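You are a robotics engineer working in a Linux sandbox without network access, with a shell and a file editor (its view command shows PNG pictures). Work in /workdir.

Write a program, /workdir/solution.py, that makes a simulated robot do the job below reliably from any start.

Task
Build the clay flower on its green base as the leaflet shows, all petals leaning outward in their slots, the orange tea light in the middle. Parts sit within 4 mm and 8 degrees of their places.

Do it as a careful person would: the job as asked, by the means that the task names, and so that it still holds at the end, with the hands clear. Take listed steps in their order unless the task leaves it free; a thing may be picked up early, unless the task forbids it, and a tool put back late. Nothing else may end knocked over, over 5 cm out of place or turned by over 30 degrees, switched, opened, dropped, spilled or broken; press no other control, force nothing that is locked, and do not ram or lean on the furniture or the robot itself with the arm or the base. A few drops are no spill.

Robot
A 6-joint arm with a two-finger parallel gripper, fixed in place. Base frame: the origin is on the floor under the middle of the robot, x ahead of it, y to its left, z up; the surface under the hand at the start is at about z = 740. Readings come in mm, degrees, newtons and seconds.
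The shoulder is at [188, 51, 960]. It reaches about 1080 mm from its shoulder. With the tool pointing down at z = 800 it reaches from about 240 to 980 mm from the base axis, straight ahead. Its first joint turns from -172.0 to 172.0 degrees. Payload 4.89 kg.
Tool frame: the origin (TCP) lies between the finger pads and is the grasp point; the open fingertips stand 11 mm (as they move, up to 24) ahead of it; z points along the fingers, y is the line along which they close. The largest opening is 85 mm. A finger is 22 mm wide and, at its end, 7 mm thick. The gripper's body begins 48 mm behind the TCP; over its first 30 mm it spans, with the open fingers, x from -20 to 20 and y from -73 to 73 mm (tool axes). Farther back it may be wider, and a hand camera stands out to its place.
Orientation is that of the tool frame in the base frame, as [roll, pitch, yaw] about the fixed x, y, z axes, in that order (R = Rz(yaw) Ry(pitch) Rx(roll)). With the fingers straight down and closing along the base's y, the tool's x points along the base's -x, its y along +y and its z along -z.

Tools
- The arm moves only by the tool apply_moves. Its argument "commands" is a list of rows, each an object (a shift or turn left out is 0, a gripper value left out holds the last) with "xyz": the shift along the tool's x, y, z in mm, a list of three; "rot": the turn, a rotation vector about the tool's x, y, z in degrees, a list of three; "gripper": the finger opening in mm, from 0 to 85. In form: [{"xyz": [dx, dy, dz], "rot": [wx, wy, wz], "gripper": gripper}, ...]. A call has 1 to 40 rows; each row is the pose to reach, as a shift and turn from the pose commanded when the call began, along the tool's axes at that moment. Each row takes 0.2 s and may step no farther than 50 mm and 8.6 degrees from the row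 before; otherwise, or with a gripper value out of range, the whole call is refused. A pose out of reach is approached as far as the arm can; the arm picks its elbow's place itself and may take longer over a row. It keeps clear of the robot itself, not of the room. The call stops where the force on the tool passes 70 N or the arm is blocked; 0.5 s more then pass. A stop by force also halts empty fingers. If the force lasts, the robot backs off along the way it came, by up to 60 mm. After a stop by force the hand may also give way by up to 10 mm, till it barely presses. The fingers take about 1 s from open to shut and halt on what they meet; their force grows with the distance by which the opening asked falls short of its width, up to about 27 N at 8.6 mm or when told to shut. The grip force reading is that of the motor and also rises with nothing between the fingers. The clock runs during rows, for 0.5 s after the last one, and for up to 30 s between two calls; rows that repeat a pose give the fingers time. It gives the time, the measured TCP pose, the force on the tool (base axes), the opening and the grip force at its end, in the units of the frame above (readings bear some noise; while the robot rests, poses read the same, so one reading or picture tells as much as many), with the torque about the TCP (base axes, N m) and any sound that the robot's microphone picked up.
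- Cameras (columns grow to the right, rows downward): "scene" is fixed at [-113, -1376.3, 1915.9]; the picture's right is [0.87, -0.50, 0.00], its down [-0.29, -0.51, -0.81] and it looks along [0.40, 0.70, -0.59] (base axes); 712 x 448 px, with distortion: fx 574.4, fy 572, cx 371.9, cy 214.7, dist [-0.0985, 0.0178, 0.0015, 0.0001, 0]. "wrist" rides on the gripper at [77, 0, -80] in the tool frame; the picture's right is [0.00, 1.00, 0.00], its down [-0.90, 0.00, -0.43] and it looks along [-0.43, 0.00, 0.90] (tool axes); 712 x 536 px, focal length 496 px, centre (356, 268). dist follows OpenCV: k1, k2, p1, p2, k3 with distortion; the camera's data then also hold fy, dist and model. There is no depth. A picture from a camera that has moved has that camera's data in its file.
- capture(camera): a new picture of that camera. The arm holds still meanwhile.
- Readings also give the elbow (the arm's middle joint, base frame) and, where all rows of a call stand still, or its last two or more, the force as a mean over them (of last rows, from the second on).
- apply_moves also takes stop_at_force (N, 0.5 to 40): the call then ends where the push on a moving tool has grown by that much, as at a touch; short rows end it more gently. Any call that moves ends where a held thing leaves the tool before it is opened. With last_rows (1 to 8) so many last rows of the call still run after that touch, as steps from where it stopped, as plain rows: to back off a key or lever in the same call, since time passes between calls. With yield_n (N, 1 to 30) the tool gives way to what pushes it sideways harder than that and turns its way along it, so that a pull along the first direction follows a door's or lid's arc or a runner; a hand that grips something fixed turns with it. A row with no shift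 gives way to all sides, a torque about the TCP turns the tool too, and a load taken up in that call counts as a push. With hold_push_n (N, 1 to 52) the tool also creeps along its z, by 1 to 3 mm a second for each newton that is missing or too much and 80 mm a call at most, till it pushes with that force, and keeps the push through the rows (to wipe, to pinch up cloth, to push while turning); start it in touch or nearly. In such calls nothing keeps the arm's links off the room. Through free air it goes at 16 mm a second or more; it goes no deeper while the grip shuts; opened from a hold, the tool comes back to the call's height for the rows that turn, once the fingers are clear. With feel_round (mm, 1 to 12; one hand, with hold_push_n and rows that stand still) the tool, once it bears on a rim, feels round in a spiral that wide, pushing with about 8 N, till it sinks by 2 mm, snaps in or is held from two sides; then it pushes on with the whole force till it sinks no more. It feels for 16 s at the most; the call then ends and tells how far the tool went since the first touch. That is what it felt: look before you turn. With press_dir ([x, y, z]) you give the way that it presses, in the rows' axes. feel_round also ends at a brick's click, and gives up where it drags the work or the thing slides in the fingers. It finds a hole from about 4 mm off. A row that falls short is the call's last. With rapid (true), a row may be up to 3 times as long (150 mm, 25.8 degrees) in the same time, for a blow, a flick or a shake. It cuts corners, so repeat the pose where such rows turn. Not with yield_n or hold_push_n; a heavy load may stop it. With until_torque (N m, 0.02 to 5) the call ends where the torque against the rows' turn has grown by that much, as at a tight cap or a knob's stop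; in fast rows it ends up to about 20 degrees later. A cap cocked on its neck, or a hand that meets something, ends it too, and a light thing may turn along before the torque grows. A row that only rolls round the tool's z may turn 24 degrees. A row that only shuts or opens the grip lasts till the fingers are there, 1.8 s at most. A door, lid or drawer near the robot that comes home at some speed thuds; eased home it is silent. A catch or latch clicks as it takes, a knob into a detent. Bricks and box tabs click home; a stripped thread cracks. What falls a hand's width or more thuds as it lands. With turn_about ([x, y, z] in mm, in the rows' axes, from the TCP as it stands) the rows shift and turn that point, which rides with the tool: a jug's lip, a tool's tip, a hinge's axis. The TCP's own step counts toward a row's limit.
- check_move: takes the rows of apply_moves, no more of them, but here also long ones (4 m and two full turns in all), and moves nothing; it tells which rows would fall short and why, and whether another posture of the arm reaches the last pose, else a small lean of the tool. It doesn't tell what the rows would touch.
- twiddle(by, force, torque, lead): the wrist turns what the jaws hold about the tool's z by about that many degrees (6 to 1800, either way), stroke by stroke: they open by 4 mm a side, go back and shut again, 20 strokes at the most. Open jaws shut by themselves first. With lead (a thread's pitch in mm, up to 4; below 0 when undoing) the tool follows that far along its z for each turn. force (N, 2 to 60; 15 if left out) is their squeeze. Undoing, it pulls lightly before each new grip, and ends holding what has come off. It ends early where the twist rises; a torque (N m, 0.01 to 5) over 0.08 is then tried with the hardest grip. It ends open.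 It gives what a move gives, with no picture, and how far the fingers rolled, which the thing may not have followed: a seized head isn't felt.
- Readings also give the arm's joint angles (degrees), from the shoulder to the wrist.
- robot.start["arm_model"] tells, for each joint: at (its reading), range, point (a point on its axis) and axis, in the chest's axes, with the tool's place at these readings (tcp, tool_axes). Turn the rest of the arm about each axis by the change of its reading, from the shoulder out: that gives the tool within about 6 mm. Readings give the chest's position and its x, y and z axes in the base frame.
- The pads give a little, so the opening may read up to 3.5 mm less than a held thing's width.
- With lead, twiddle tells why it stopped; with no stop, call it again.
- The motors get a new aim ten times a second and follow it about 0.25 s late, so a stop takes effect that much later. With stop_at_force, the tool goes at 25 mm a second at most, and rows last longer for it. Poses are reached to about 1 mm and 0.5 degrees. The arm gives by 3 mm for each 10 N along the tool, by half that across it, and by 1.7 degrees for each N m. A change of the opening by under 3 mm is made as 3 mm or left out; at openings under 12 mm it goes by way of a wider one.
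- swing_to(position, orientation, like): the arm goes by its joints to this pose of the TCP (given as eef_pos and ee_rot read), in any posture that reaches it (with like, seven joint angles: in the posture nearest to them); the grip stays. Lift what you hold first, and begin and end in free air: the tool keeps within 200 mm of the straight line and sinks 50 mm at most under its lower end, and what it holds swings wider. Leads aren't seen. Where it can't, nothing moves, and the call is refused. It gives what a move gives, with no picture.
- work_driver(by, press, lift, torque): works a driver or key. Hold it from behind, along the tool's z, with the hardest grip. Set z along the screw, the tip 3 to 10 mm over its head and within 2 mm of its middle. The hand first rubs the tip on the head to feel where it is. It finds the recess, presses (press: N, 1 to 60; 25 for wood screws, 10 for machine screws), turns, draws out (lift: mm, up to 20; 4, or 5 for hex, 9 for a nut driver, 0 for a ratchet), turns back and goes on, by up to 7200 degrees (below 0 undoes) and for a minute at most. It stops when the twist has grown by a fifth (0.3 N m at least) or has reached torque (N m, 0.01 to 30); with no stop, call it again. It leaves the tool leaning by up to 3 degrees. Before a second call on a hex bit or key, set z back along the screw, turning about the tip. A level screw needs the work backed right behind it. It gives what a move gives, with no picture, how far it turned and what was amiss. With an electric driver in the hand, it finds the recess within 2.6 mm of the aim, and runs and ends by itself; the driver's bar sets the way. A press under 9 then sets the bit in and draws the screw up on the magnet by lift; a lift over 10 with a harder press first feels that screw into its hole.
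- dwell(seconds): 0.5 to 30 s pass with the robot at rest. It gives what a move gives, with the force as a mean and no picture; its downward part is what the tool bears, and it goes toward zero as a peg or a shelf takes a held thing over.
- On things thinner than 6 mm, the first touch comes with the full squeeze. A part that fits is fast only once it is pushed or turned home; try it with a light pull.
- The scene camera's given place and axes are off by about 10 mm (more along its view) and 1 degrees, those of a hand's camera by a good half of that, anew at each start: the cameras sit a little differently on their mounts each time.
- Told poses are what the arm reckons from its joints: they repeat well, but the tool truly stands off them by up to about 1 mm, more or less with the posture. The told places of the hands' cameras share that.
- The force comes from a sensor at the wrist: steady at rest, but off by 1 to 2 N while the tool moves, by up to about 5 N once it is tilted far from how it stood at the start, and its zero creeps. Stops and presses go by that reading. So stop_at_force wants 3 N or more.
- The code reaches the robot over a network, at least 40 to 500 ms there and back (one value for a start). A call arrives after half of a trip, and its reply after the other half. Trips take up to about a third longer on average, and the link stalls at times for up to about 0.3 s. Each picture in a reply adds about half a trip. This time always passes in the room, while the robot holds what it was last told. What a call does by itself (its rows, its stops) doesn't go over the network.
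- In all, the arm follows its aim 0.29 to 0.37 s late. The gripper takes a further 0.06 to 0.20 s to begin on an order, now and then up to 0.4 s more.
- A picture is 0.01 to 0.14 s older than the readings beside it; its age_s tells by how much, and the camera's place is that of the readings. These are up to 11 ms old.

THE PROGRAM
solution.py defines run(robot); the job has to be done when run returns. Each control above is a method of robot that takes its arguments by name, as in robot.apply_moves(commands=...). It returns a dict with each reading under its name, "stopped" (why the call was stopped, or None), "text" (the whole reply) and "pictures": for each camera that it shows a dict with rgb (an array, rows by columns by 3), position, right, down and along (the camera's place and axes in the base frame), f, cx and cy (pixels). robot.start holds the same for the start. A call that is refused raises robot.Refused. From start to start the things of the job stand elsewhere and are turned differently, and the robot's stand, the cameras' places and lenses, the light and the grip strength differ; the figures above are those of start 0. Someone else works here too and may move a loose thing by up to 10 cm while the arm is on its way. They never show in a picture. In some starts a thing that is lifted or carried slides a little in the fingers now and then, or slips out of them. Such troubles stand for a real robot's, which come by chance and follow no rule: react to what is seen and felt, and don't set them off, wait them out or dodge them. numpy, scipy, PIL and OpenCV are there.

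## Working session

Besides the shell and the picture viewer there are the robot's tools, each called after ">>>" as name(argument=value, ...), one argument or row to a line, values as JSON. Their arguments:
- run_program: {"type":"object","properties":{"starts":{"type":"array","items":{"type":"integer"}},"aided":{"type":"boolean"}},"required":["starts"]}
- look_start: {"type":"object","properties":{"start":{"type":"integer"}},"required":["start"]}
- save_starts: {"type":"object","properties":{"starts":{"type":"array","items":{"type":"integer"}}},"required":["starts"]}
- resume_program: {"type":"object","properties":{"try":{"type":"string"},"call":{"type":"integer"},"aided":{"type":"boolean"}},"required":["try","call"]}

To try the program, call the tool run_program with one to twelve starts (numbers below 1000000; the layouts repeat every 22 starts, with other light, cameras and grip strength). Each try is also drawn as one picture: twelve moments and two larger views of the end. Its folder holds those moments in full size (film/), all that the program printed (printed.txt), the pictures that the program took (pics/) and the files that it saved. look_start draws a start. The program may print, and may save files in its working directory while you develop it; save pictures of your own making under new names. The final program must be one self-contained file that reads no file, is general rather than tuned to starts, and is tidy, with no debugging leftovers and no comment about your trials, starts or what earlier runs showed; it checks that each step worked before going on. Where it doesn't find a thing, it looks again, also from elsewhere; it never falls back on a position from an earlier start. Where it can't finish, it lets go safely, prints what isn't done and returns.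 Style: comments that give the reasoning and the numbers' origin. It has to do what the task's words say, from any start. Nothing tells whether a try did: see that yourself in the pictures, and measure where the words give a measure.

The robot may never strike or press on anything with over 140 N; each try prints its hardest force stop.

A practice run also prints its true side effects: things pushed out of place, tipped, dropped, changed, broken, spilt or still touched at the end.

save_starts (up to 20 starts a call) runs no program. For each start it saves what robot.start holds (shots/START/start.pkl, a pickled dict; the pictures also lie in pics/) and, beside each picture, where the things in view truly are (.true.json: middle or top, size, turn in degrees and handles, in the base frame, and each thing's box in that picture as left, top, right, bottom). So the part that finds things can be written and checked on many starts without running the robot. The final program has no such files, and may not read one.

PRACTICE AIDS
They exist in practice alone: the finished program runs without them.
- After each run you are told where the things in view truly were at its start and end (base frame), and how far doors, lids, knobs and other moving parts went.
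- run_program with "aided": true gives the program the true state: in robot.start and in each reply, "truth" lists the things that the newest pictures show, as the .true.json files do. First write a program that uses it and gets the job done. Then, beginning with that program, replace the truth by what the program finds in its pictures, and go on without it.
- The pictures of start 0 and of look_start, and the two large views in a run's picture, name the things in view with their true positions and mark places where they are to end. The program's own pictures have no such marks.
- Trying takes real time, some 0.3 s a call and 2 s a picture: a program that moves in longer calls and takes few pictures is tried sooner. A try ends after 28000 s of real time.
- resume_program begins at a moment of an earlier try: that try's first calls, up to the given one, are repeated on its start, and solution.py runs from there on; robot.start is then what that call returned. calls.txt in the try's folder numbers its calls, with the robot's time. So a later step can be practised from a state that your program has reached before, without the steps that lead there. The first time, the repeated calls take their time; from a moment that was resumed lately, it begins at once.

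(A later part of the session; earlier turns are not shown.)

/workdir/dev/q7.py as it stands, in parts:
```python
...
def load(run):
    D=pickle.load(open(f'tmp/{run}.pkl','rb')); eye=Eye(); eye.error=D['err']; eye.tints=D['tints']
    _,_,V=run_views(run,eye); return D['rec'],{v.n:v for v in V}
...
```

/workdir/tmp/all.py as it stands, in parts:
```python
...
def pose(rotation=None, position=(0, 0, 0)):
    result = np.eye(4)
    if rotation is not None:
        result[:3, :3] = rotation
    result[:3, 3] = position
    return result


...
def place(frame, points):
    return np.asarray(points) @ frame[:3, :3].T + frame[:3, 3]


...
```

```bash
cd /workdir; cat src/c_shapes.py src/i_scout.py
```

```text
# ---------------------------------------------------------------- shapes
# All sizes of things were measured in close pictures from the wrist camera. A thing's frame
# has its origin in the middle of its underside, as it sits in the finished flower.

def block(xs, ys, zs):
    return np.array(list(itertools.product(xs, ys, zs)), float)


def disc(*levels, lobes=0.0):
    """A round body from (radius, height) pairs, with five lobes if asked, one of them at +y."""
    angle = np.radians(np.arange(0, 360, 6))
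    way = np.c_[-np.sin(angle), np.cos(angle), 0 * angle]
    return np.vstack([way * (radius + lobes * np.cos(5 * angle))[:, None] + height * UP
                      for radius, height in levels])


def skin(pieces, spacing):
    """Points all over the faces of convex pieces."""
    points = []
    for piece in pieces:
        for a, b, c in piece[ConvexHull(piece, qhull_options="QJ").simplices]:
            count = int(np.linalg.norm([a - b, b - c, c - a], axis=1).max() / spacing) + 2
            i, j = np.tril_indices(count)
            points.append(a + (np.outer(i, b - a) + np.outer(j, c - b)) / (count - 1))
    points = np.vstack(points)
    return points[np.unique(np.round(points / spacing * 1.5), axis=0, return_index=True)[1]]


def slot_frames(radius, height):
    return [turn("z", 72 * k) @ shift(0, radius, height) for k in range(5)]


def slot_edges(slots):
    """Points on the upper and lower edges of the slots' chamfers, and their ways outward."""
    points, ways = [], []
    for slot in slots:
        for half_x, half_y, depth in (9.85, 5.85, 0.0), (8.35, 4.35, -1.5):
            for side in -1, 1:
                edge = [(x, side * half_y, depth) for x in np.linspace(-7, 7, 7)]
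                edge += [(side * half_x, y, depth) for y in np.linspace(-3, 3, 4)]
                points.append(place(slot, edge))
                ways += [side * slot[:3, 1]] * 7 + [side * slot[:3, 0]] * 4
    return (np.vstack(points), np.array(ways)) if slots else None


# Two opposite points of a part, how far the fingertips may reach down past them, and a toll:
# 0 for a grip that is true enough to build with, more for one that only serves to move the part.
Pinch = collections.namedtuple("Pinch", "one other bite toll")


def diameters(radius, height, bite, toll=0.0):
    return [Pinch(height * UP - radius * heading(angle), height * UP + radius * heading(angle),
                  bite, toll) for angle in range(0, 180, 15)]


class Shape:
    """A kind of thing, as a union of convex pieces."""

    def __init__(self, name, pieces, count=1, period=360, rest=np.eye(4), marks=None,
                 coloured=None, spacing=2.5):
        self.name, self.count = name, count
        self.period = period  # the least turn about z that leaves it the same; 0 if round
        self.pieces = coloured or pieces  # what shows in the thing's colour
        self.corners = np.vstack(pieces)
        self.body, self.spacing = pieces, spacing
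        self.middle = (self.corners.min(0) + self.corners.max(0)) / 2
        if period < 360:
            self.middle[:2] = 0
        self.size = 2 * np.linalg.norm(self.corners - self.middle, axis=1).max()
        self.marks = marks  # edges within the outline
        self.rest = rest  # how it lies on a bare table
        self.attitudes = [rest]  # how it is looked for
        self.pinches = []  # how it can be taken; the first is for building
        self.grain = UP  # the way that its sides run where the first pinch holds it

    def skin(self):
        return skin(self.body, self.spacing)

    def on_table(self, attitude, position=(0, 0), gap=0.0):
        """The pose with this attitude, the middle over position, that touches the table."""
        attitude = pose(attitude[:3, :3])
        middle, lowest = place(attitude, self.middle), place(attitude, self.corners)[:, 2].min()
        return shift(position[0] - middle[0], position[1] - middle[1],
                     TABLE + gap - lowest) @ attitude


def petal(name, blade, lying):
    """A 16 x 8 mm tab along z, and a blade that curves out toward +y.

    Each row of blade is a cut across it: y and z of its middle, its half width, how far its
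    edges are cupped inward, and its thickness.
    """
    blade = np.array(blade)
    along = unit(np.gradient(blade[:, :2], axis=0))
    halves = []
    for (y, z, half, cup, thick), (out, up) in zip(blade, along):
        x = np.array([0, half / 2, half - thick / 2, half - thick / 7, half])
        depth = thick / 2 * np.array([1, 1, 1, 0.7, 0])
        x, depth = np.r_[x, x[:-1]], np.r_[depth, -depth[:-1]]
        depth -= cup * (x / half) ** 2
        halves.append(np.c_[x, y + depth * up, z - depth * out])
    pieces = [np.vstack([block((-6.2, 6.2), (-2.2, 2.2), (0,)),
                         block((-8, 8), (-4, 4), (1.8, 17))])]
    pieces += [np.vstack(pair) * (side, 1, 1) for pair in zip(halves, halves[1:])
               for side in (-1, 1)]
    shape = Shape(name, pieces, count=5, rest=turn("x", -lying), spacing=2.0)
    # It may also lie rolled over, or with either end up on something.
    shape.attitudes = [turn("x", raised) @ turn("y", rolled) @ shape.rest
                       for raised in (0, 20, -20) for rolled in range(0, 360, 30)]
    rim = np.array([half[4] for half in halves])
    # At the outer end of the blade's widest stretch, the fingers keep clear of its neighbours.
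    widest, mirror = (rim[6] + rim[7]) / 2, np.array([-1, 1, 1])
    pairs = [(widest * mirror, widest, 0.0),  # across the blade, which leaves the tab free
             ((-8, 0, 9), (8, 0, 9), 0.5), ((0, -4, 9), (0, 4, 9), 0.7),  # the tab, both ways
             ((0, 0, 0), rim[-1] * (0, 1, 1), 1.0)]  # from end to end
    for side in 1, mirror:  # aslant, and by the faces of the blade
        pairs += [(rim[4] * mirror * side, rim[8] * side, 1.0),
                  (mirror * side * (7, 0, 1), rim[9] * side, 1.2),
                  (halves[5][1] * side, halves[5][6] * side, 1.2)]
    shape.pinches = [Pinch(np.array(a), np.array(b), 10, toll) for a, b, toll in pairs]
    shape.grain = unit((rim[7] - rim[4]) * (0, 1, 1))
    return shape


BASE = Shape("base", [disc((79, 0), (80, 2), (80, 19), (78, 21), lobes=2),
                      disc((11, 21), (11, 33))], period=72, marks=slot_edges(slot_frames(59, 21)))
RING = Shape("ring", [disc((44.5, 0), (45.5, 1), (45.5, 14), (44.5, 15)),
                      disc((17.7, 15), (17.7, 31))], period=72, marks=slot_edges(slot_frames(34, 15)))
SEAT = Shape("candle seat", [disc((9, 0), (10, 1), (10, 10)),
                             disc((22.5, 10), (23.5, 11), (23.5, 21), (22.7, 22))], period=0)
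LIGHT = Shape("tea light", [disc((19, 0), (19, 15))], period=0,
              coloured=[disc((18.4, 14.2), (18.4, 14.6))])
for round_part in SEAT, LIGHT:  # either may come to lie tipped if it slips from the fingers
    round_part.attitudes = [turn("x", tipped) for tipped in (0, 20, 40, 65)]
SEAT.attitudes += [turn("x", 90), turn("x", 180)]
# The bites keep the fingertips 1.5 mm or more over the ring's disc and the seat's rim.
RING.pinches = diameters(17.7, 27, 10)
SEAT.pinches = diameters(23.5, 20, 9) + diameters(10, 3, 10, toll=0.5)
LIGHT.pinches = diameters(19, 14, 6) + diameters(19, 4, 8, toll=0.5)
SMALL = petal("small petal", lying=72, blade=[
    (-0.2, 16.1, 8.0, 0.4, 5.5), (0.2, 20.1, 9.0, 0.7, 5.4), (1.0, 24.6, 11.3, 1.2, 5.2),
    (2.4, 30.0, 14.8, 2.1, 4.9), (4.1, 35.7, 17.7, 2.8, 4.7), (6.3, 41.4, 18.1, 2.5, 4.4),
    (8.8, 46.8, 18.1, 2.2, 4.2), (11.7, 51.5, 18.0, 2.1, 3.9), (14.7, 55.0, 16.8, 1.9, 3.8),
    (17.4, 57.2, 14.1, 1.6, 3.6), (19.6, 58.5, 10.8, 1.0, 3.5), (21.4, 59.3, 5.0, 0.3, 3.4)])
LARGE = petal("large petal", lying=51.5, blade=[
    (-0.9, 12.8, 8.4, 0.4, 5.7), (0.9, 17.2, 9.2, 0.5, 5.4), (3.8, 21.8, 15.4, 1.7, 5.0),
    (8.0, 26.9, 22.9, 4.1, 4.6), (13.0, 32.1, 26.2, 5.1, 4.2), (18.2, 37.1, 26.1, 4.5, 3.7),
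    (23.5, 42.0, 26.2, 3.9, 3.3), (28.7, 46.1, 25.5, 3.2, 3.0), (33.3, 49.0, 22.4, 2.2, 2.7),
    (37.1, 50.7, 18.1, 1.4, 2.5), (40.0, 51.4, 13.2, 0.8, 2.3), (42.4, 51.7, 6.2, 0.2, 2.2)])
BOARD = Shape("drying board", [block((-127.5, 127.5), (-68.5, 68.5), (0, 20))], count=2,
              period=180, spacing=3.5)
# An A3 sheet that stands on its long edge and leans back toward +y.
LEAFLET = Shape("leaflet", [block((-210, 210), (0, 1), (0, 297))], rest=turn("x", -27), spacing=8)
PARTS = RING, SEAT, LIGHT, SMALL, LARGE  # in the leaflet's order


def fingertip(opening):
    """How far the fingertips stand ahead of the TCP; they swing on links 57 mm long."""
    return 24 - 57 + np.sqrt(57 ** 2 - (opening / 2 - 6.2) ** 2)


def finger_pieces(opening):
    """The two fingers in the tool frame: each a pad, a thicker root, a knuckle and links."""
    half, tip = opening / 2, fingertip(opening)
    finger = [block((-11, 11), (half, half + 7.5), (tip - 38, tip)),
              np.vstack([block((-8, 8), (half + 7, half + 9), (tip - 38, tip - 10)),
                         block((-8, 8), (half + 14.5,), (tip - 38, tip - 20))]),
              block((-14, 14), (half + 2, half + 31), (tip - 58, tip - 38)),
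              block((-20, 20), (half / 2, 60 + half * 0.31), (-60, tip - 54))]
    return [piece * (1, side, 1) for piece in finger for side in (-1, 1)]


# ---------------------------------------------------------------- looking round

def base_in_scene(picture):
    """A rough place of the base: the fattest deep green patch that the scene camera shows."""
    red, blue, _ = colours(picture["rgb"])
    green = (red < np.median(red) - 0.42) & (blue < np.median(blue) - 0.15)  # it has 0.57, 0.37
    depth = cv2.distanceTransform(solid(green).view(np.uint8), cv2.DIST_L2, 5)
    camera = Pinhole(camera_pose(picture), picture["f"], (picture["cx"], picture["cy"]), green.shape)
    return camera.meet(cv2.minMaxLoc(depth)[3], TABLE + 20)


def polar(azimuth, radius, height=0.0):
    """A place over the table, seen from the arm's first joint."""
    return grounded(SHOULDER) + radius * heading(azimuth) + height * UP


class Scout:
    """Keeps the world up to date by looking."""

    def __init__(self, hand, world):
        self.hand, self.world = hand, world
        self.cells = []  # the middles of the patches of table that one picture covers

    def go(self, goal, opening=WIDE):
        self.hand.travel(Space.airy(self.world), goal, opening)

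    def look_from(self, tools):
        space, views = Space(self.world, 10), []
        tools = [tool for tool in tools if space.room(tool, *self.hand.bulk) > 20]
        while tools:  # the nearest first
            tools.sort(key=lambda tool: -abs(joints_for(tool) - self.hand.joints).max())
            with contextlib.suppress(Bumped):  # a picture from short of the pose is of use too
                self.go(tools.pop())
            views.append(self.hand.look().without(self.hand.carried))
        return views

    def look_round(self, target, distance, side):
        space = Space(self.world, 10)
        return self.look_from(space.viewpoints(target, distance, side, self.hand.bulk))

    def look_at(self, target, distance, side=0):
        """Takes two pictures of a place, and enters what they show."""
        views = self.look_round(target, distance, side)
        self.world.update(views)
        return views

    def find_base(self):
        """Looks where the scene camera shows the base, and else to both sides of the hand."""
        seen = base_in_scene(self.hand.robot.start["pictures"]["scene"])
        spots = [seen] if 350 < np.linalg.norm((seen - SHOULDER)[:2]) < 900 else []
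        spots += [polar(outward(self.hand.tool[:3, 3]) + swing, 620) for swing in (0, -40, 40)]
        for spot in spots:
            for view in self.look_from([view_pose(spot, 480, outward(spot), 15)]):
                self.hand.eye.tints = [view.tint()]
                for patch in self.world.patches(BASE, [view], []):
                    score, frame = locate(BASE, [view], patch)
                    if score > POSSIBLE:
                        self.world.things.append(Thing(BASE, frame))
                        return
        raise Stuck("the green base can't be found")

    def calibrate(self):
        """Fits the error of the camera's mount to views of the base from far, near and askew."""
        for _ in range(3):
            middle, azimuth = self.world.base.middle, outward(self.world.base.middle)
            aside = 110 * heading(azimuth + 90)
            views = self.look_from([
                view_pose(middle + offset, distance, azimuth + swing, slant)
                for offset, distance, swing, slant in [
                    (0, 450, 0, 10), (aside, 330, 0, 10), (-aside, 330, 0, 10),
                    (0, 220, 90, 15), (0, 220, -90, 15), (0, 240, 0, 45)]])
            frame = refine(BASE, self.world.base.frame, views, ON_TABLE, WIDELY, calibrate=True)
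            frame = max((frame @ turn("z", angle) for angle in range(0, 72, 6)),
                        key=lambda turned: match(BASE, turned, views))
            frame = refine(BASE, frame, views, ON_TABLE, ROUGH, calibrate=True)
            frame = turned_to_slots(BASE, frame, views)
            self.world.base.frame = refine(BASE, frame, views, ON_TABLE, FINE * 2, calibrate=True)
            if min(match(BASE, self.world.base.frame, [view]) for view in views) > 0.55:
                return
            self.hand.eye.error = np.eye(4)  # the base was moved between the pictures
            self.world.things.remove(self.world.base)
            self.find_base()
        raise Stuck("the pictures of the base don't agree")

    def survey(self):
        """Finds the base, the leaflet, the parts and whatever else stands among them."""
        self.find_base()
        azimuth, swings = outward(self.world.base.middle), (-32, 0, 32)
        # All these poses are over the height of the leaflet, the tallest thing.
        above = self.look_from([view_pose(polar(azimuth + swing, radius), 520, azimuth + swing, slant)
                                for swing in swings for radius, slant in ((460, 8), (820, 25))])
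        ahead = self.look_from([view_pose(polar(azimuth + swing, 960, 120), 590, azimuth + swing, 48)
                                for swing in swings])
        self.hand.eye.tints = [view.tint() for view in above]
        self.world.find_leaflet(ahead + above, self.world.base.middle)
        self.calibrate()
        for view in above + ahead:
            view.aim()
        self.world.find_leaflet(ahead + above, self.world.base.middle)
        self.world.update(above)
        self.world.find_clutter(above, ahead)
        self.world.mark_out()
        self.cells = [polar(azimuth + swing, radius) for swing in swings for radius in (460, 820)]
        # The work may reach farther to one side of the base than those pictures do.
        for swing, radius in itertools.product((-64, 64, -96, 96), (460, 820)):
            cell = polar(azimuth + swing, radius)
            if any(np.linalg.norm(thing.middle - cell) < 330 for thing in self.world.things
                   if thing.score > SURE and thing.shape is not LEAFLET):
                self.cells.append(cell)
                self.world.find_clutter(self.look_at(cell, 500), above + ahead)
                self.world.mark_out()

    def search(self, shape, near, side):
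        """Looks for a missing part, first near a place; tells whether one has turned up."""
        known = len(self.world.sure(shape))
        for cell in [near] + sorted(self.cells, key=lambda cell: np.linalg.norm(cell - near)):
            self.look_at(cell, 420, side)
            if len(self.world.sure(shape)) > known:
                return True
        return False

    def measure(self, part, side):
        """Looks closely at a part; gives the part that lies there now, or None."""
        world, shape, spot = self.world, part.shape, part.middle
        views = self.look_at(spot, 230, side)
        if part in world.things and not part.shown_by(views, 0.9):
            world.things.remove(part)  # out of reach, so not a part of this job
        part = max((part for part in world.near(shape, spot, 25) if part.seat is None),
                   key=lambda part: part.score, default=None)
        # A doubtful part takes more views, and so does a tipped one, which may lie in many ways.
        if part and part.score < (0.78 if flatness(shape, part.frame) < LEVEL else SURE):
            views = part.shown_by(views + self.look_round(spot, 230, side + 120))
            if views:
                part.score, part.frame = max(settle(shape, part.frame, views),
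                                             locate(shape, views, part.middle), key=lambda fit: fit[0])
        return part

    def inspect(self):
        """Measures the flower anew; a part that no views show in its place is loose again."""
        world = self.world
        # The ring is hidden under the other parts, and can't leave its peg without them.
        doubted = [part for part in world.flower if part.shape is not RING] or world.flower
        found = None
        for distance, side in (280, 0), (420, 60), (280, -60):
            views = self.look_round(world.base.middle + 20 * UP, distance, side)
            if world.fit_flower(views):
                found = views
                NOTE("parts", *["%s %.2f/%.1f/%.0f" % (part.shape.name[:2], world.evidence(part.shape, part.frame, views), *world.debug) for part in doubted])
                doubted = [part for part in doubted
                           if world.evidence(part.shape, part.frame, views) < IN_PLACE]
                if not doubted:
                    return views
                NOTE("ALERT doubt", len(doubted))
        if found is None:
            raise Stuck("the flower can't be found")
        for part in doubted:
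            part.seat, part.score = None, POSSIBLE
        return found
```

```bash
cd /workdir; cat src/e_world.py; cat dev/mk.sh dev/rep.py dev/v7.py
```

```text
# ---------------------------------------------------------------- what is known of the table

# A right fit matches with 0.65 to 0.9. Below that, a patch may still be a part that lies in
# shade, and is kept for a closer look.
SURE, POSSIBLE = 0.66, 0.3
IN_PLACE = 0.6  # in the flower, a part matches with 0.75 or more, and an empty place with 0.5

# The kit lies within 760 mm of its base, and may be moved by 100. Beyond is other people's work.
WORKPLACE = 860


class Thing:
    def __init__(self, shape, frame, score=1.0):
        self.shape, self.frame, self.score = shape, frame, score
        self.seat = None  # once built in: its pose on the base

    @property
    def middle(self):
        return place(self.frame, self.shape.middle)

    def shown_by(self, views, share=0.6):
        """The views that show this share of a thing, or a quarter as much of a base or board."""
        points = place(self.frame, self.shape.skin[::40])
        share /= 4 if self.shape in (BASE, BOARD) else 1
        return [view for view in views if view.sees(points).mean() > share]


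def seated(shape, seat):
    """A part's pose once it is let go: a petal leans out by the 5 degrees that its slot allows."""
    return seat @ shift(z=6) @ turn("x", -5) @ shift(z=-6) if shape in (SMALL, LARGE) else seat


class World:
    def __init__(self):
        self.things = []
        self.clutter = []  # for each unknown thing, points on its top
        self.ground = np.zeros((0, 2))  # corners of the area in which things have been seen
        # Half planes a x + b y + c < 0: where the table is known to be, and where the wrist may go.
        self.tabletop = self.fence = np.zeros((0, 3))
        self.play = np.eye(4)  # how the ring is off its place, in the base's frame

    @property
    def base(self):
        return self.every(BASE)[0]

    @property
    def flower(self):
        """The parts that are built onto the base."""
        return [thing for thing in self.things if thing.seat is not None]

    def every(self, shape):
        return [thing for thing in self.things if thing.shape is shape]

    def loose(self, shape):
        return [thing for thing in self.every(shape) if thing.seat is None]

    def sure(self, shape):
        return [thing for thing in self.loose(shape) if thing.score > SURE]

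    def built(self, shape):
        return [thing for thing in self.every(shape) if thing.seat is not None]

    def lacking(self):
        """The kinds of which the flower still lacks a part, in the leaflet's order."""
        return [shape for shape in PARTS if len(self.built(shape)) < shape.count]

    def near(self, shape, spot, reach):
        return [thing for thing in self.every(shape) if np.linalg.norm(thing.middle - spot) < reach]

    def replace(self, olds, new):
        self.things = [thing for thing in self.things if thing not in olds] + [new]

    def build_in(self, shape, seat):
        part = Thing(shape, seated(shape, seat))
        part.seat = invert(self.base.frame) @ part.frame
        self.things.append(part)

    def explained(self, view, things):
        """The pixels that these things cover, as far as they are sure."""
        mask = np.zeros(view.size, bool)
        for thing in things:
            if thing.score > SURE:
                mask |= view.cover(thing.shape.pieces, thing.frame)
        return mask

    def update(self, views):
        """Fits the loose things in view anew, forgets parts that are gone, adds new ones."""
        # The leaflet's paper and drawings have the parts' colours; its fit may be 6 mm off.
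        for view, leaflet in itertools.product(views, self.every(LEAFLET)):
            tiles = [block((x, x + 54), (-3, 4), (z, z + 51))
                     for x in range(-216, 216, 54) for z in range(-3, 303, 51)]
            view.clear &= ~grown(view.cover(tiles, leaflet.frame), 3)
        for shape in (BOARD,) + PARTS:
            for thing in self.loose(shape):
                if not thing.shown_by(views, 0.9):
                    continue
                score, frame = settle(shape, thing.frame, thing.shown_by(views))
                if score > SURE:
                    thing.score, thing.frame = score, frame
                elif shape is BOARD:
                    self.add_board(thing.middle, thing.shown_by(views))
                else:
                    self.things.remove(thing)
            self.discover(shape, views)
            for thing in self.sure(shape):  # while half hidden, it may have passed for clutter
                self.clutter = [tops for tops in self.clutter
                                if np.linalg.norm((tops.mean(0) - thing.middle)[:2]) > 35]

    def discover(self, shape, views):
        """Fits a shape to each patch of its colour that no known thing accounts for."""
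        tried = []
        for spot in self.patches(shape, views, self.every(shape)):
            known = [place(thing.frame, shape.skin) for thing in self.every(shape)
                     if thing.score > SURE]
            if any(np.linalg.norm(points - spot, axis=-1).min() < 12 for points in known + tried):
                continue
            tried.append(spot)
            showing = Thing(shape, shape.on_table(shape.rest, spot)).shown_by(views)
            if showing and np.linalg.norm(spot - self.base.middle) < WORKPLACE:
                if shape is BOARD:
                    self.add_board(spot, showing)
                else:
                    self.add_part(shape, spot, showing)

    def add_part(self, shape, spot, views):
        score, frame = locate(shape, views, spot)
        new = Thing(shape, frame, score)
        if not new.shown_by(views, 0.9):  # a piece of an outline fits too many things
            new.score = min(score, 0.5)
        same = self.near(shape, new.middle, shape.size / 4)
        if new.score > max([POSSIBLE] + [old.score for old in same]):
            self.replace(same, new)

    def add_board(self, spot, views):
        """A board seen in part fits in many places, so it has to beat any that it overlaps."""
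        score, frame = locate(BOARD, views, spot)
        new = Thing(BOARD, frame)
        same = self.near(BOARD, new.middle, 200)
        if (score > max([0.5] + [match(BOARD, old.frame, views) + 0.1 for old in same])
                and new.shown_by(views, 0.9)):
            self.replace(same, new)

    def patches(self, shape, views, hidden):
        """The middles of patches of a shape's colour beside some things, the fattest first."""
        width = np.ptp(shape.corners[:, 0 if shape.period == 360 else 1])
        circle = disc((shape.size * 0.7, 0))
        spots = []
        for view in views:
            mask = view.mask(shape) & view.clear & ~self.explained(view, hidden)
            mask = cv2.morphologyEx(mask.view(np.uint8), cv2.MORPH_CLOSE, np.ones((3, 3)))
            depth = cv2.distanceTransform(np.pad(mask, 1), cv2.DIST_L2, 5)[1:-1, 1:-1]
            ground = view.mask("table") | view.mask(BOARD) | view.mask(BASE) | view.mask(RING)
            for _ in range(8):
                _, peak, _, pixel = cv2.minMaxLoc(depth)
                cv2.circle(depth, pixel, int(peak * 1.8) + 1, 0, -1)
                spot = view.meet(pixel, TABLE + 12)
                fatness = 2 * peak / view.scale(spot) / width
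                around = sample(ground.view(np.uint8), view.project(spot + circle), beyond=0.3)
                # A petal on its side shows a sixth of its width; the arm reaches 1100 mm.
                if (0.16 < fatness < 1.5 and around.mean() > 0.35
                        and np.linalg.norm((spot - SHOULDER)[:2]) < 1130):
                    spots.append((fatness, spot))
        return [spot for _, spot in sorted(spots, key=lambda pair: -pair[0])]

    def find_leaflet(self, views, base):
        """Of the sheets in view, the flower's own leaflet is the one near the base."""
        sheets = []
        for view in views:
            paper = (view.mask(LEAFLET) & view.clear).view(np.uint8)
            _, _, boxes, middles = cv2.connectedComponentsWithStats(paper)
            for box, middle in zip(boxes[1:], middles[1:]):
                spot = view.meet(middle, TABLE + 100)
                if box[cv2.CC_STAT_AREA] > 5000 and np.linalg.norm(spot - base) < 650:
                    score, frame = locate(LEAFLET, views, spot)
                    # A single edge, such as the table's, would fit a sheet that is hardly in view.
                    if score > POSSIBLE and Thing(LEAFLET, frame).shown_by(views, 0.6):
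                        sheets.append((score - np.linalg.norm(frame[:3, 3] - base) / 1000, frame))
        if sheets:
            frame = max(sheets, key=lambda sheet: sheet[0])[1]
            self.replace(self.every(LEAFLET), Thing(LEAFLET, frame))

    def find_clutter(self, views, others):
        """Bounds other things, such as pots, by how high their outlines let them rise."""
        patches, filled = [], []
        for view in views + others:
            odd = ~view.mask("table") & ~grown(self.explained(view, self.things), 12) & view.clear
            odd = grown(~grown(~odd, 3), 8)  # without specks and lines, and joined up
            mask = np.zeros(view.size, np.uint8)
            for contour in cv2.findContours(odd.view(np.uint8), cv2.RETR_EXTERNAL,
                                            cv2.CHAIN_APPROX_SIMPLE)[0]:
                pixels = contour[:, 0]
                # What runs out of the picture is floor or wall; what is small is shadow.
                whole = pixels.min() > 0 and np.all(pixels.max(0) + 1 < view.size[::-1])
                if whole and cv2.contourArea(contour) > 1500:
                    fill(mask, pixels)
                    patches += [[view.meet(pixel, TABLE) for pixel in pixels]] * (view in views)
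            filled.append(mask | ~view.mask("table") | ~view.clear)
        for corners in patches:
            low, high = np.min(corners, axis=0), np.max(corners, axis=0)
            xs, ys = (np.arange(low[k], min(high[k], low[k] + 300), 4) for k in (0, 1))
            columns = block(xs, ys, TABLE + np.arange(5, 150, 10)).reshape(-1, 15, 3)
            solid = np.all([sample(mask, view.project(columns), beyond=1) > 0.5
                            for mask, view in zip(filled, views + others)], axis=0)
            heights = 10 * np.cumprod(solid, axis=1).sum(1)
            if heights.max() > 20:
                self.clutter.append((columns[:, 0] + np.outer(heights, UP))[heights > 0])

    def mark_out(self):
        """Fences the room, whose walls don't show well, by the things that stand in it.

        Walls stood 220 mm or more from the things of the job and from the leaflet's foot, and
        the wrist is 60 mm in radius. So it may go 140 mm beyond them.
        """
        points = np.vstack([place(thing.frame, thing.shape.corners) for thing in self.things
                            if thing.score > SURE])
        hull = ConvexHull(np.vstack([self.ground, points[points[:, 2] < TABLE + 40, :2]]))
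        self.ground, self.tabletop = hull.points[hull.vertices], hull.equations
        points = np.vstack([self.ground, disc((300, 0))[::5, :2]])
        self.fence = ConvexHull((points[:, None] + disc((140, 0))[::5, :2]).reshape(-1, 2)).equations
        for leaflet in self.every(LEAFLET):  # it stands along the back wall
            back = heading(bearing(leaflet.frame[:3, 0]) + 90)[:2]
            self.fence = np.vstack([self.fence, np.r_[back, -back @ leaflet.frame[:2, 3] - 140]])

    def seats(self, shape):
        """The poses in which the next part of a kind may sit in the flower."""
        base = self.base.frame
        if shape is RING:  # keyed to the peg, with its slots between the base's
            return [base @ shift(z=21) @ turn("z", angle) for angle in range(36, 360, 72)]
        if shape in (SEAT, LIGHT):
            height = 42 if shape is SEAT else 57.5
            return [base @ shift(z=height) @ turn("z", angle) for angle in range(0, 360, 30)]
        slots = ([self.built(RING)[0].frame @ slot for slot in slot_frames(34, 0)] if shape is SMALL
                 else [base @ slot for slot in slot_frames(59, 7)])
        return [slot for slot in slots
                if all(apart(slot, petal.frame)[0] > 15 for petal in self.built(shape))]

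    def joined(self, parts):
        """The base and some parts on it, as one shape in the base's frame."""
        pieces = [place(part.seat, piece) for part in parts for piece in part.shape.pieces]
        slots = [invert(self.base.frame) @ seat @ shift(z=14) for seat in self.seats(LARGE)]
        return Shape("flower", BASE.pieces + pieces, period=72, marks=slot_edges(slots))

    def outer(self, frame, views):
        """The base with its large petals, and views blind to the ring and all that it bears.

        The ring has 4 degrees of play on its peg, so it would mislead a fit of the base.
        """
        inner = [Thing(part.shape, frame @ part.seat) for part in self.flower
                 if part.shape is not LARGE]
        return self.joined(self.built(LARGE)), [view.without(inner) for view in views]

    def flower_guesses(self, views):
        """Where the flower was, and then where green patches say that it may be now."""
        old, whole = self.base.frame, self.joined(self.flower)
        yield old
        for spot in self.patches(BASE, views, [])[:4]:
            found = locate(BASE, views, spot)[1]
            # Of the turns that look alike, the least is the likeliest.
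            yield max((found @ turn("z", angle) for angle in range(0, 360, 4)), key=lambda turned:
                      match(whole, turned, views, False) - apart(turned, old)[1] / 4000)

    def fit_flower(self, views):
        """Fits the flower and the ring in it anew; tells whether the views show them."""
        for guess in self.flower_guesses(views):
            outer, masked = self.outer(guess, views)
            score, frame = fit_slotted(outer, guess, masked)
            NOTE("base", to_step(invert(self.base.frame) @ frame)[[0, 1, 5]], "%.2f" % score)
            if score > 0.55:  # 0.3 by chance, 0.7 and more if right
                break
        else:
            return False
        if self.built(RING) and self.seats(SMALL):
            ring, *others = (Thing(part.shape, frame @ part.seat) for part in self.flower)
            score, fitted = fit_slotted(RING, ring.frame, [view.without(others) for view in views])
            NOTE("ring", to_step(invert(ring.frame) @ fitted)[[0, 1, 5]], "%.2f" % score)
            if score > 0.7:
                self.play = invert(frame) @ fitted @ invert(ring.frame) @ frame
        # Two views err by up to 1 mm, so the surer first measure stands while they agree with it.
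        # At the outer slots a degree makes a millimetre.
        if sum(apart(frame, self.base.frame)) > 1.2:
            self.base.frame = frame
            for part in self.flower:
                part.frame = frame @ part.seat
        return True

    def evidence(self, shape, frame, views):
        """How well the views bear out a part within 4 mm and 8 degrees of a pose in the flower."""
        middle = place(frame, shape.middle)
        others = [other for other in self.flower if apart(other.frame, frame)[0] > 5]
        views = [view.without([other for other in others
                               if view.scale(other.middle) > view.scale(middle)])
                 for view in views]
        fitted = refine(shape, frame, views, SEATED, EDGES[1:], frame @ shift(*shape.middle))
        off = np.linalg.norm(place(fitted, shape.middle) - middle), apart(fitted, frame)[1]
        self.debug = off
        return match(shape, fitted, views, shape is not SMALL) * (off[0] < 4 and off[1] < 8)
cd /workdir; cat src/*.py dev/trace.py dev/note.py dev/main.py > solution.py
"""compact report of runs: rep.py 018_start3 ..."""
import sys,re,pickle,glob,numpy as np
np.set_printoptions(suppress=True,linewidth=170,precision=1)
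runs=[r for a in sys.argv[1:] for r in sorted(glob.glob(f'/workdir/runs/{a}*'))]
for run in runs:
    L=open(run+'/dbg.txt').read().split('\n'); print('==',run.split('/')[-1], L[0][:75] if L else '')
    tag=''; out=[]
    for l in L:
        nums=lambda s:[float(x) for x in re.findall(r'-?\d+\.?\d*',s)]
        if l.startswith('#'):
            if 'choose' in l: tag=l.split()[0]+' '+l.split("'")[1]
            if 'take False' in l or 'HOLDING' in l or 'inf}' in l or ' search' in l: out.append(l[:110])
            if 'choose' in l and float(l.split('score ')[1][:4])<0.68: out.append(l[:110])
        elif l.startswith('   held'):
            n=nums(l)
            if np.linalg.norm(n[:3])>2.5 or np.linalg.norm(n[3:6])>4 or n[8]<0.7: out.append(tag+l[2:120])
        elif l.startswith('   before'):
            n=nums(l)
            if n[-1]<0.6 or np.linalg.norm(n[:3])>1.5: out.append(tag+l[2:])
        elif l.startswith('   there'):
            if nums(l)[0]<0.45: out.append(tag+l[2:])
        elif l.startswith('   base'):
            n=nums(l)
            if n[3]<0.62 or np.abs(n[:3]).max()>1: out.append(tag+l[2:])
        elif l.startswith('   parts'):
            n=np.array(nums(l)).reshape(-1,3)
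            if len(n) and (n[:,0].min()<0.7 or n[:,1].max()>2.5 or n[:,2].max()>5): out.append(tag+' parts worst %.2f %.1f %.0f'%(n[:,0].min(),n[:,1].max(),n[:,2].max()))
        elif l.startswith('   insert'):
            n=nums(l)
            if n[4]>2.8 or n[0] or n[1]: out.append(tag+l[2:])
        elif l.startswith(('   dropped','   bumped','   #','   ALERT')) or not l.startswith(' ') and l: out.append(tag+' '+l[:150])
    print('\n'.join('  '+o for o in out))
    print('  moves',sum('set_down' in l for l in L),'blind',sum(l.endswith('blind') for l in L),'printed:',open(run+'/printed.txt').read()[:200])
    import moved
    try: print('  moved',moved.moved(run))
    except Exception as e: print(e)
import glob,pickle,re,collections,sys
C=collections.Counter()
for run in sorted(r for a in sys.argv[1:] for r in glob.glob(f'/workdir/runs/{a}*')):
    try: start,log=pickle.load(open(run+'/log.pkl','rb'))
    except Exception as e: continue
    for n,(name,kw,r) in enumerate(log,1):
        for l in r['text'].split('\n'):
            k=re.sub(r'-?\d+\.?\d*','N',l)[:110]
            if 'leant' in l or 'knock' in l or 'touch' in l: print(run[-12:],n,l)
            C[k]+=1
for k,v in C.most_common():
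    if v<3000: print(v,k)
```

```bash
cd /workdir; cat dev/lg.py dev/trace.py dev/main.py; python3 dev/lg.py 027_start49 414 430; python3 dev/lg.py 027_start55 196 208
```

```text
"""lg.py RUN a b: calls"""
exec(open('/workdir/dev/common.py').read())
start,log=pickle.load(open(f'/workdir/runs/{sys.argv[1]}/log.pkl','rb'))
for n in range(int(sys.argv[2]),int(sys.argv[3])+1):
    name,kw,r=log[n-1]
    if name=='capture': print(n,'capture'); continue
    T=pose(Rotation.from_euler('xyz',r['ee_rot'],degrees=True).as_matrix(),r['eef_pos'])
    print(n,len(kw['commands']),{k:v for k,v in kw.items() if k!='commands'},np.array(r['eef_pos']),'lean %.0f'%lean(T),'F',np.array(r['force']),'w',r['gripper_width'],np.delete(r['joint angles'],2).round(),(r['stopped'] or '')[:90])


# ======== development only: records every reply, so that a run can be replayed offline
import pickle, time, traceback
np.set_printoptions(suppress=True, linewidth=170, precision=2)
_DBG = open('dbg.txt', 'w')
def dbg(*a): print(*a, file=_DBG, flush=True)
class Recorder:
    def __init__(s, robot):
        s.robot, s.start, s.log, s.Refused = robot, robot.start, [], robot.Refused
        s.truth = robot.start.get('truth') or []
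    def _do(s, name, kw):
        r = getattr(s.robot, name)(**kw)
        keep = dict(r); keep['pictures'] = {k: dict(v, rgb=cv2.imencode('.png', v['rgb'])[1]) for k, v in r['pictures'].items()}
        s.log.append((name, kw, keep))
        if r.get('truth'): s.truth = r['truth']
        t = r['text']
        if r.get('stopped') and 'as much as was asked' not in r['stopped'] or 'sound' in t.lower() or 'heard' in t or 'out of reach' in t or 'leant' in t:
            dbg('   #%d' % len(s.log), 'F', r.get('force'), r.get('stopped'), '|', ' '.join(l for l in t.split('\n') if 'sound' in l or 'out of reach' in l or 'leant' in l or 'heard' in l)[:200])
        return r
    def apply_moves(s, **kw): return s._do('apply_moves', kw)
    def capture(s, **kw): return s._do('capture', kw)
    def dwell(s, **kw): return s._do('dwell', kw)
    def save(s): pickle.dump((s.start, s.log), open('log.pkl', 'wb'))
_run = run
def run(robot):
    rec = Recorder(robot)
    try: _run(rec)
    except Exception: print(traceback.format_exc()[-600:]); dbg(traceback.format_exc())
    rec.save(); pickle.dump(STATES, open('states.pkl', 'wb'))
414 18 {'stop_at_force': 5} [394.  839.3 764.7] lean 20 F [ 0.  -0.2  0.6] w 72.5 [ 55.  67.  45. 117.  71. 108.] 
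415 4 {} [394.1 839.3 764.9] lean 20 F [-0.1  0.1  0.8] w 51.5 [ 55.  67.  45. 118.  71. 108.] 
416 6 {} [393.6 839.2 814.7] lean 20 F [-0.3  0.  -1.3] w 51.5 [ 55.  63.  44. 114.  71. 108.] 
417 3 {} [393.1 838.7 880.1] lean 20 F [-0.1 -0.6 -0.7] w 51.5 [ 55.  60.  41. 107.  71. 108.] 
418 23 {} [200.7 604.1 879.3] lean 20 F [-0.9  0.6 -1. ] w 51.5 [ 68.  35.  81.  97.  98. -21.] 
419 3 {} [200.5 605.5 814.3] lean 20 F [-0.3 -0.4  0.2] w 51.5 [ 67.  39.  85. 105.  97. -21.] 
420 18 {'stop_at_force': 4} [199.8 604.9 801.2] lean 20 F [-0.7  0.   0.9] w 51.5 [ 67.  40.  85. 107.  97. -21.] stopped in row 7: the force on the tool changed by as much as was asked; the commanded pos
421 4 {} [199.9 604.9 879.9] lean 20 F [-0.6 -0.2 -0.7] w 51.5 [ 67.  34.  82.  98.  97. -21.] 
422 23 {} [393.  840.5 880. ] lean 20 F [-0.1 -0.1 -0.6] w 51.5 [ 55.  60.  40. 106.  71. 108.] 
423 3 {} [393.8 838.5 814.9] lean 20 F [-0.4  0.1  0. ] w 51.5 [ 55.  64.  44. 113.  71. 108.] 
424 18 {'stop_at_force': 4} [394.2 838.9 800.8] lean 20 F [ 0.  -0.4 -0.4] w 51.5 [ 55.  64.  44. 114.  71. 108.] stopped in row 7: the force on the tool changed by as much as was asked; the commanded pos
425 4 {} [394.2 838.9 800.8] lean 20 F [ 0.4 -0.1  0.2] w 72.2 [ 55.  64.  44. 114.  71. 108.] 
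426 4 {} [400.5 830.7 829.6] lean 20 F [-0.3  0.3 -0.6] w 72.2 [ 54.  62.  45. 113.  71. 107.] 
427 2 {} [400.3 830.4 859.6] lean 20 F [ 0.2 -0.1 -1. ] w 72.2 [ 54.  60.  44. 110.  71. 107.] 
428 10 {} [446.4 632.8 937.3] lean 33 F [-0.4 -0.2  0.5] w 84.6 [42. 52. 42. 67. 71. 32.] 
429 capture
430 12 {} [333.8 581.3 956.8] lean 11 F [ 0.1  0.2 -1.1] w 84.6 [ 52.  19. 100. 130.  87. -13.] 
196 4 {} [870.  -49.8 940.1] lean 55 F [0.1 2.2 0.4] w 35.6 [  -1.   46.   80.  166.  132. -140.] 
197 14 {} [703.8 250.9 938.3] lean 17 F [0.8 0.5 0.5] w 35.6 [  4.  26.  91. 124.  74. -69.] 
198 3 {} [703.4 250.7 877.3] lean 17 F [0.2 0.4 1.1] w 35.6 [  4.  31.  95. 132.  74. -69.] 
199 capture
200 3 {} [703.6 251.7 939.8] lean 17 F [-0.3  0.1  0.4] w 35.6 [  4.  26.  91. 124.  74. -69.] 
201 14 {} [871.3 -50.4 940.7] lean 55 F [0.6 2.  0.9] w 35.6 [  -2.   47.   80.  166.  132. -140.] 
202 5 {} [871.4 -50.1 813.5] lean 55 F [-0.3  1.8  1. ] w 35.6 [  -1.   58.   80.  177.  132. -140.] 
203 18 {'stop_at_force': 4} [870.9 -49.9 794.7] lean 55 F [-0.3  2.2  0.6] w 35.6 [  -1.   60.   80.  179.  132. -140.] stopped in row 9: the force on the tool changed by as much as was asked; the commanded pos
204 4 {} [870.9 -49.8 794.8] lean 55 F [-0.1  2.   0.5] w 56.0 [  -1.   60.   80.  179.  132. -140.] 
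205 5 {} [857.6 -28.9 812. ] lean 55 F [-0.2  1.9  0.2] w 56.0 [   0.   57.   82.  178.  134. -138.] 
206 3 {} [857.7 -29.1 880.2] lean 55 F [-0.3  1.9  0.7] w 56.0 [   0.   51.   83.  172.  134. -138.] 
207 18 {} [648.2 203.4 956.6] lean 11 F [0.3 0.5 0.8] w 85.2 [  6.  16. 103. 131.  87. -13.] 
208 2 {} [648.2 202.2 955.4] lean 11 F [0.1 0.9 0.7] w 85.2 [  6.  16. 103. 131.  87. -13.] 
```

```bash
cd /workdir; cat > dev/stops.py <<'E'
exec(open('/workdir/dev/common.py').read())
import glob
for run in sorted(r for a in sys.argv[1:] for r in glob.glob(f'/workdir/runs/{a}*')):
    start,log=pickle.load(open(run+'/log.pkl','rb'))
    prev=start
    for n,(name,kw,r) in enumerate(log,1):
        if name=='apply_moves' and kw.get('stop_at_force') in (3,4,5) and r['stopped']:
            P=lambda r:pose(Rotation.from_euler('xyz',r['ee_rot'],degrees=True).as_matrix(),r['eef_pos'])
            goal=place(P(prev),kw['commands'][-1]['xyz'])
            d=np.array(r['eef_pos'])-goal
            print(run[-11:],n,kw['stop_at_force'],'short %.1f'%d[2],'dF',np.array(r['force'])-prev['force'],'w',r['gripper_width'],r['stopped'][:17])
        prev=r
E
python3 dev/stops.py 025 026 027
```

```text
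025_start12 429 4 short 0.7 dF [0.  0.2 0.4] w 51.7 stopped in row 19
025_start14 145 4 short 0.7 dF [0.6 0.1 0.6] w 35.6 stopped in row 18
025_start14 397 4 short 6.7 dF [ 0.2 -0.9 -0.2] w 16.1 stopped in row 17
025_start14 500 4 short 0.9 dF [ 0.2 -0.3 -0.2] w 40.9 stopped in row 18
025_start14 577 4 short 4.3 dF [ 0.1  0.  -0.1] w 35.6 stopped in row 18
025_start14 594 4 short 0.7 dF [ 0.8 -0.9  0.4] w 40.9 stopped in row 18
/025_start9 184 4 short 0.5 dF [0.  0.4 0.4] w 16.0 stopped in row 18
/025_start9 271 3 short 7.0 dF [ 0.2 -0.3  0.7] w 0.0 stopped in row 7:
/025_start9 438 4 short 1.3 dF [-0.7  0.1  0.7] w 55.3 stopped in row 18
026_start10 212 4 short 0.6 dF [-0.2  0.2  0.6] w 35.7 stopped in row 18
026_start10 258 4 short 1.2 dF [ 0.1 -0.1  0.7] w 16.0 stopped in row 18
026_start14 151 4 short 1.2 dF [0.4 0.1 0.5] w 35.6 stopped in row 18
026_start19 306 4 short 0.6 dF [-0.5 -0.9  0.8] w 39.5 stopped in row 19
026_start30 395 4 short 1.2 dF [0.3 0.5 1.6] w 51.6 stopped in row 18
026_start30 441 4 short 1.5 dF [-0.1  0.1  1.3] w 51.6 stopped in row 18
027_start47 279 4 short 1.6 dF [-0.2 -0.2  1.1] w 35.7 stopped in row 18
027_start48 410 4 short 1.8 dF [-1.   0.3  1.9] w 55.2 stopped in row 18
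027_start49 307 4 short 1.2 dF [0.  0.2 0.5] w 51.5 stopped in row 18
027_start49 375 4 short 1.7 dF [ 0.1 -0.3  1. ] w 51.1 stopped in row 18
027_start49 420 4 short 36.8 dF [-0.4  0.4  0.7] w 51.5 stopped in row 7:
027_start49 424 4 short 36.4 dF [ 0.4 -0.5 -0.4] w 51.5 stopped in row 7:
027_start49 498 4 short 0.8 dF [0.1 0.4 1.1] w 56.2 stopped in row 18
027_start50 364 4 short 0.8 dF [ 0.  -0.1  1. ] w 51.6 stopped in row 18
027_start51 149 4 short 1.1 dF [ 0.3 -0.3  0.1] w 35.7 stopped in row 18
027_start53 439 4 short 23.4 dF [-0.2 -0.7 -0.1] w 68.9 stopped in row 18
027_start53 611 4 short 2.6 dF [0.  0.2 0.8] w 66.4 stopped in row 18
027_start55 203 4 short 31.6 dF [ 0.   0.4 -0.4] w 35.6 stopped in row 9:
027_start56 410 4 short 0.4 dF [ 0.2 -0.2  1.4] w 51.5 stopped in row 19
027_start60 219 4 short 0.4 dF [ 0.5 -0.6  0.4] w 35.5 stopped in row 18
027_start60 418 4 short 1.1 dF [-0.2  0.   1.3] w 55.1 stopped in row 18
027_start64 280 3 short 6.2 dF [ 0.1 -0.2  0.4] w 0.0 stopped in row 8:
027_start64 298 3 short 6.3 dF [ 0.1 -0.2  1. ] w 0.0 stopped in row 8:
027_start64 317 3 short 6.4 dF [ 0.2 -0.1  0.5] w 0.0 stopped in row 8:
027_start64 331 3 short 6.4 dF [ 0.3 -0.3  0.3] w 0.0 stopped in row 8:
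027_start64 352 3 short 6.5 dF [0.  0.  0.7] w 0.0 stopped in row 8:
027_start64 373 3 short 6.3 dF [-0.4  0.   0.4] w 0.0 stopped in row 7:
027_start64 393 3 short 6.4 dF [0.2 0.3 0.6] w 0.0 stopped in row 7:
027_start65 229 4 short 1.7 dF [ 0.4 -0.2  0.7] w 35.6 stopped in row 18
```

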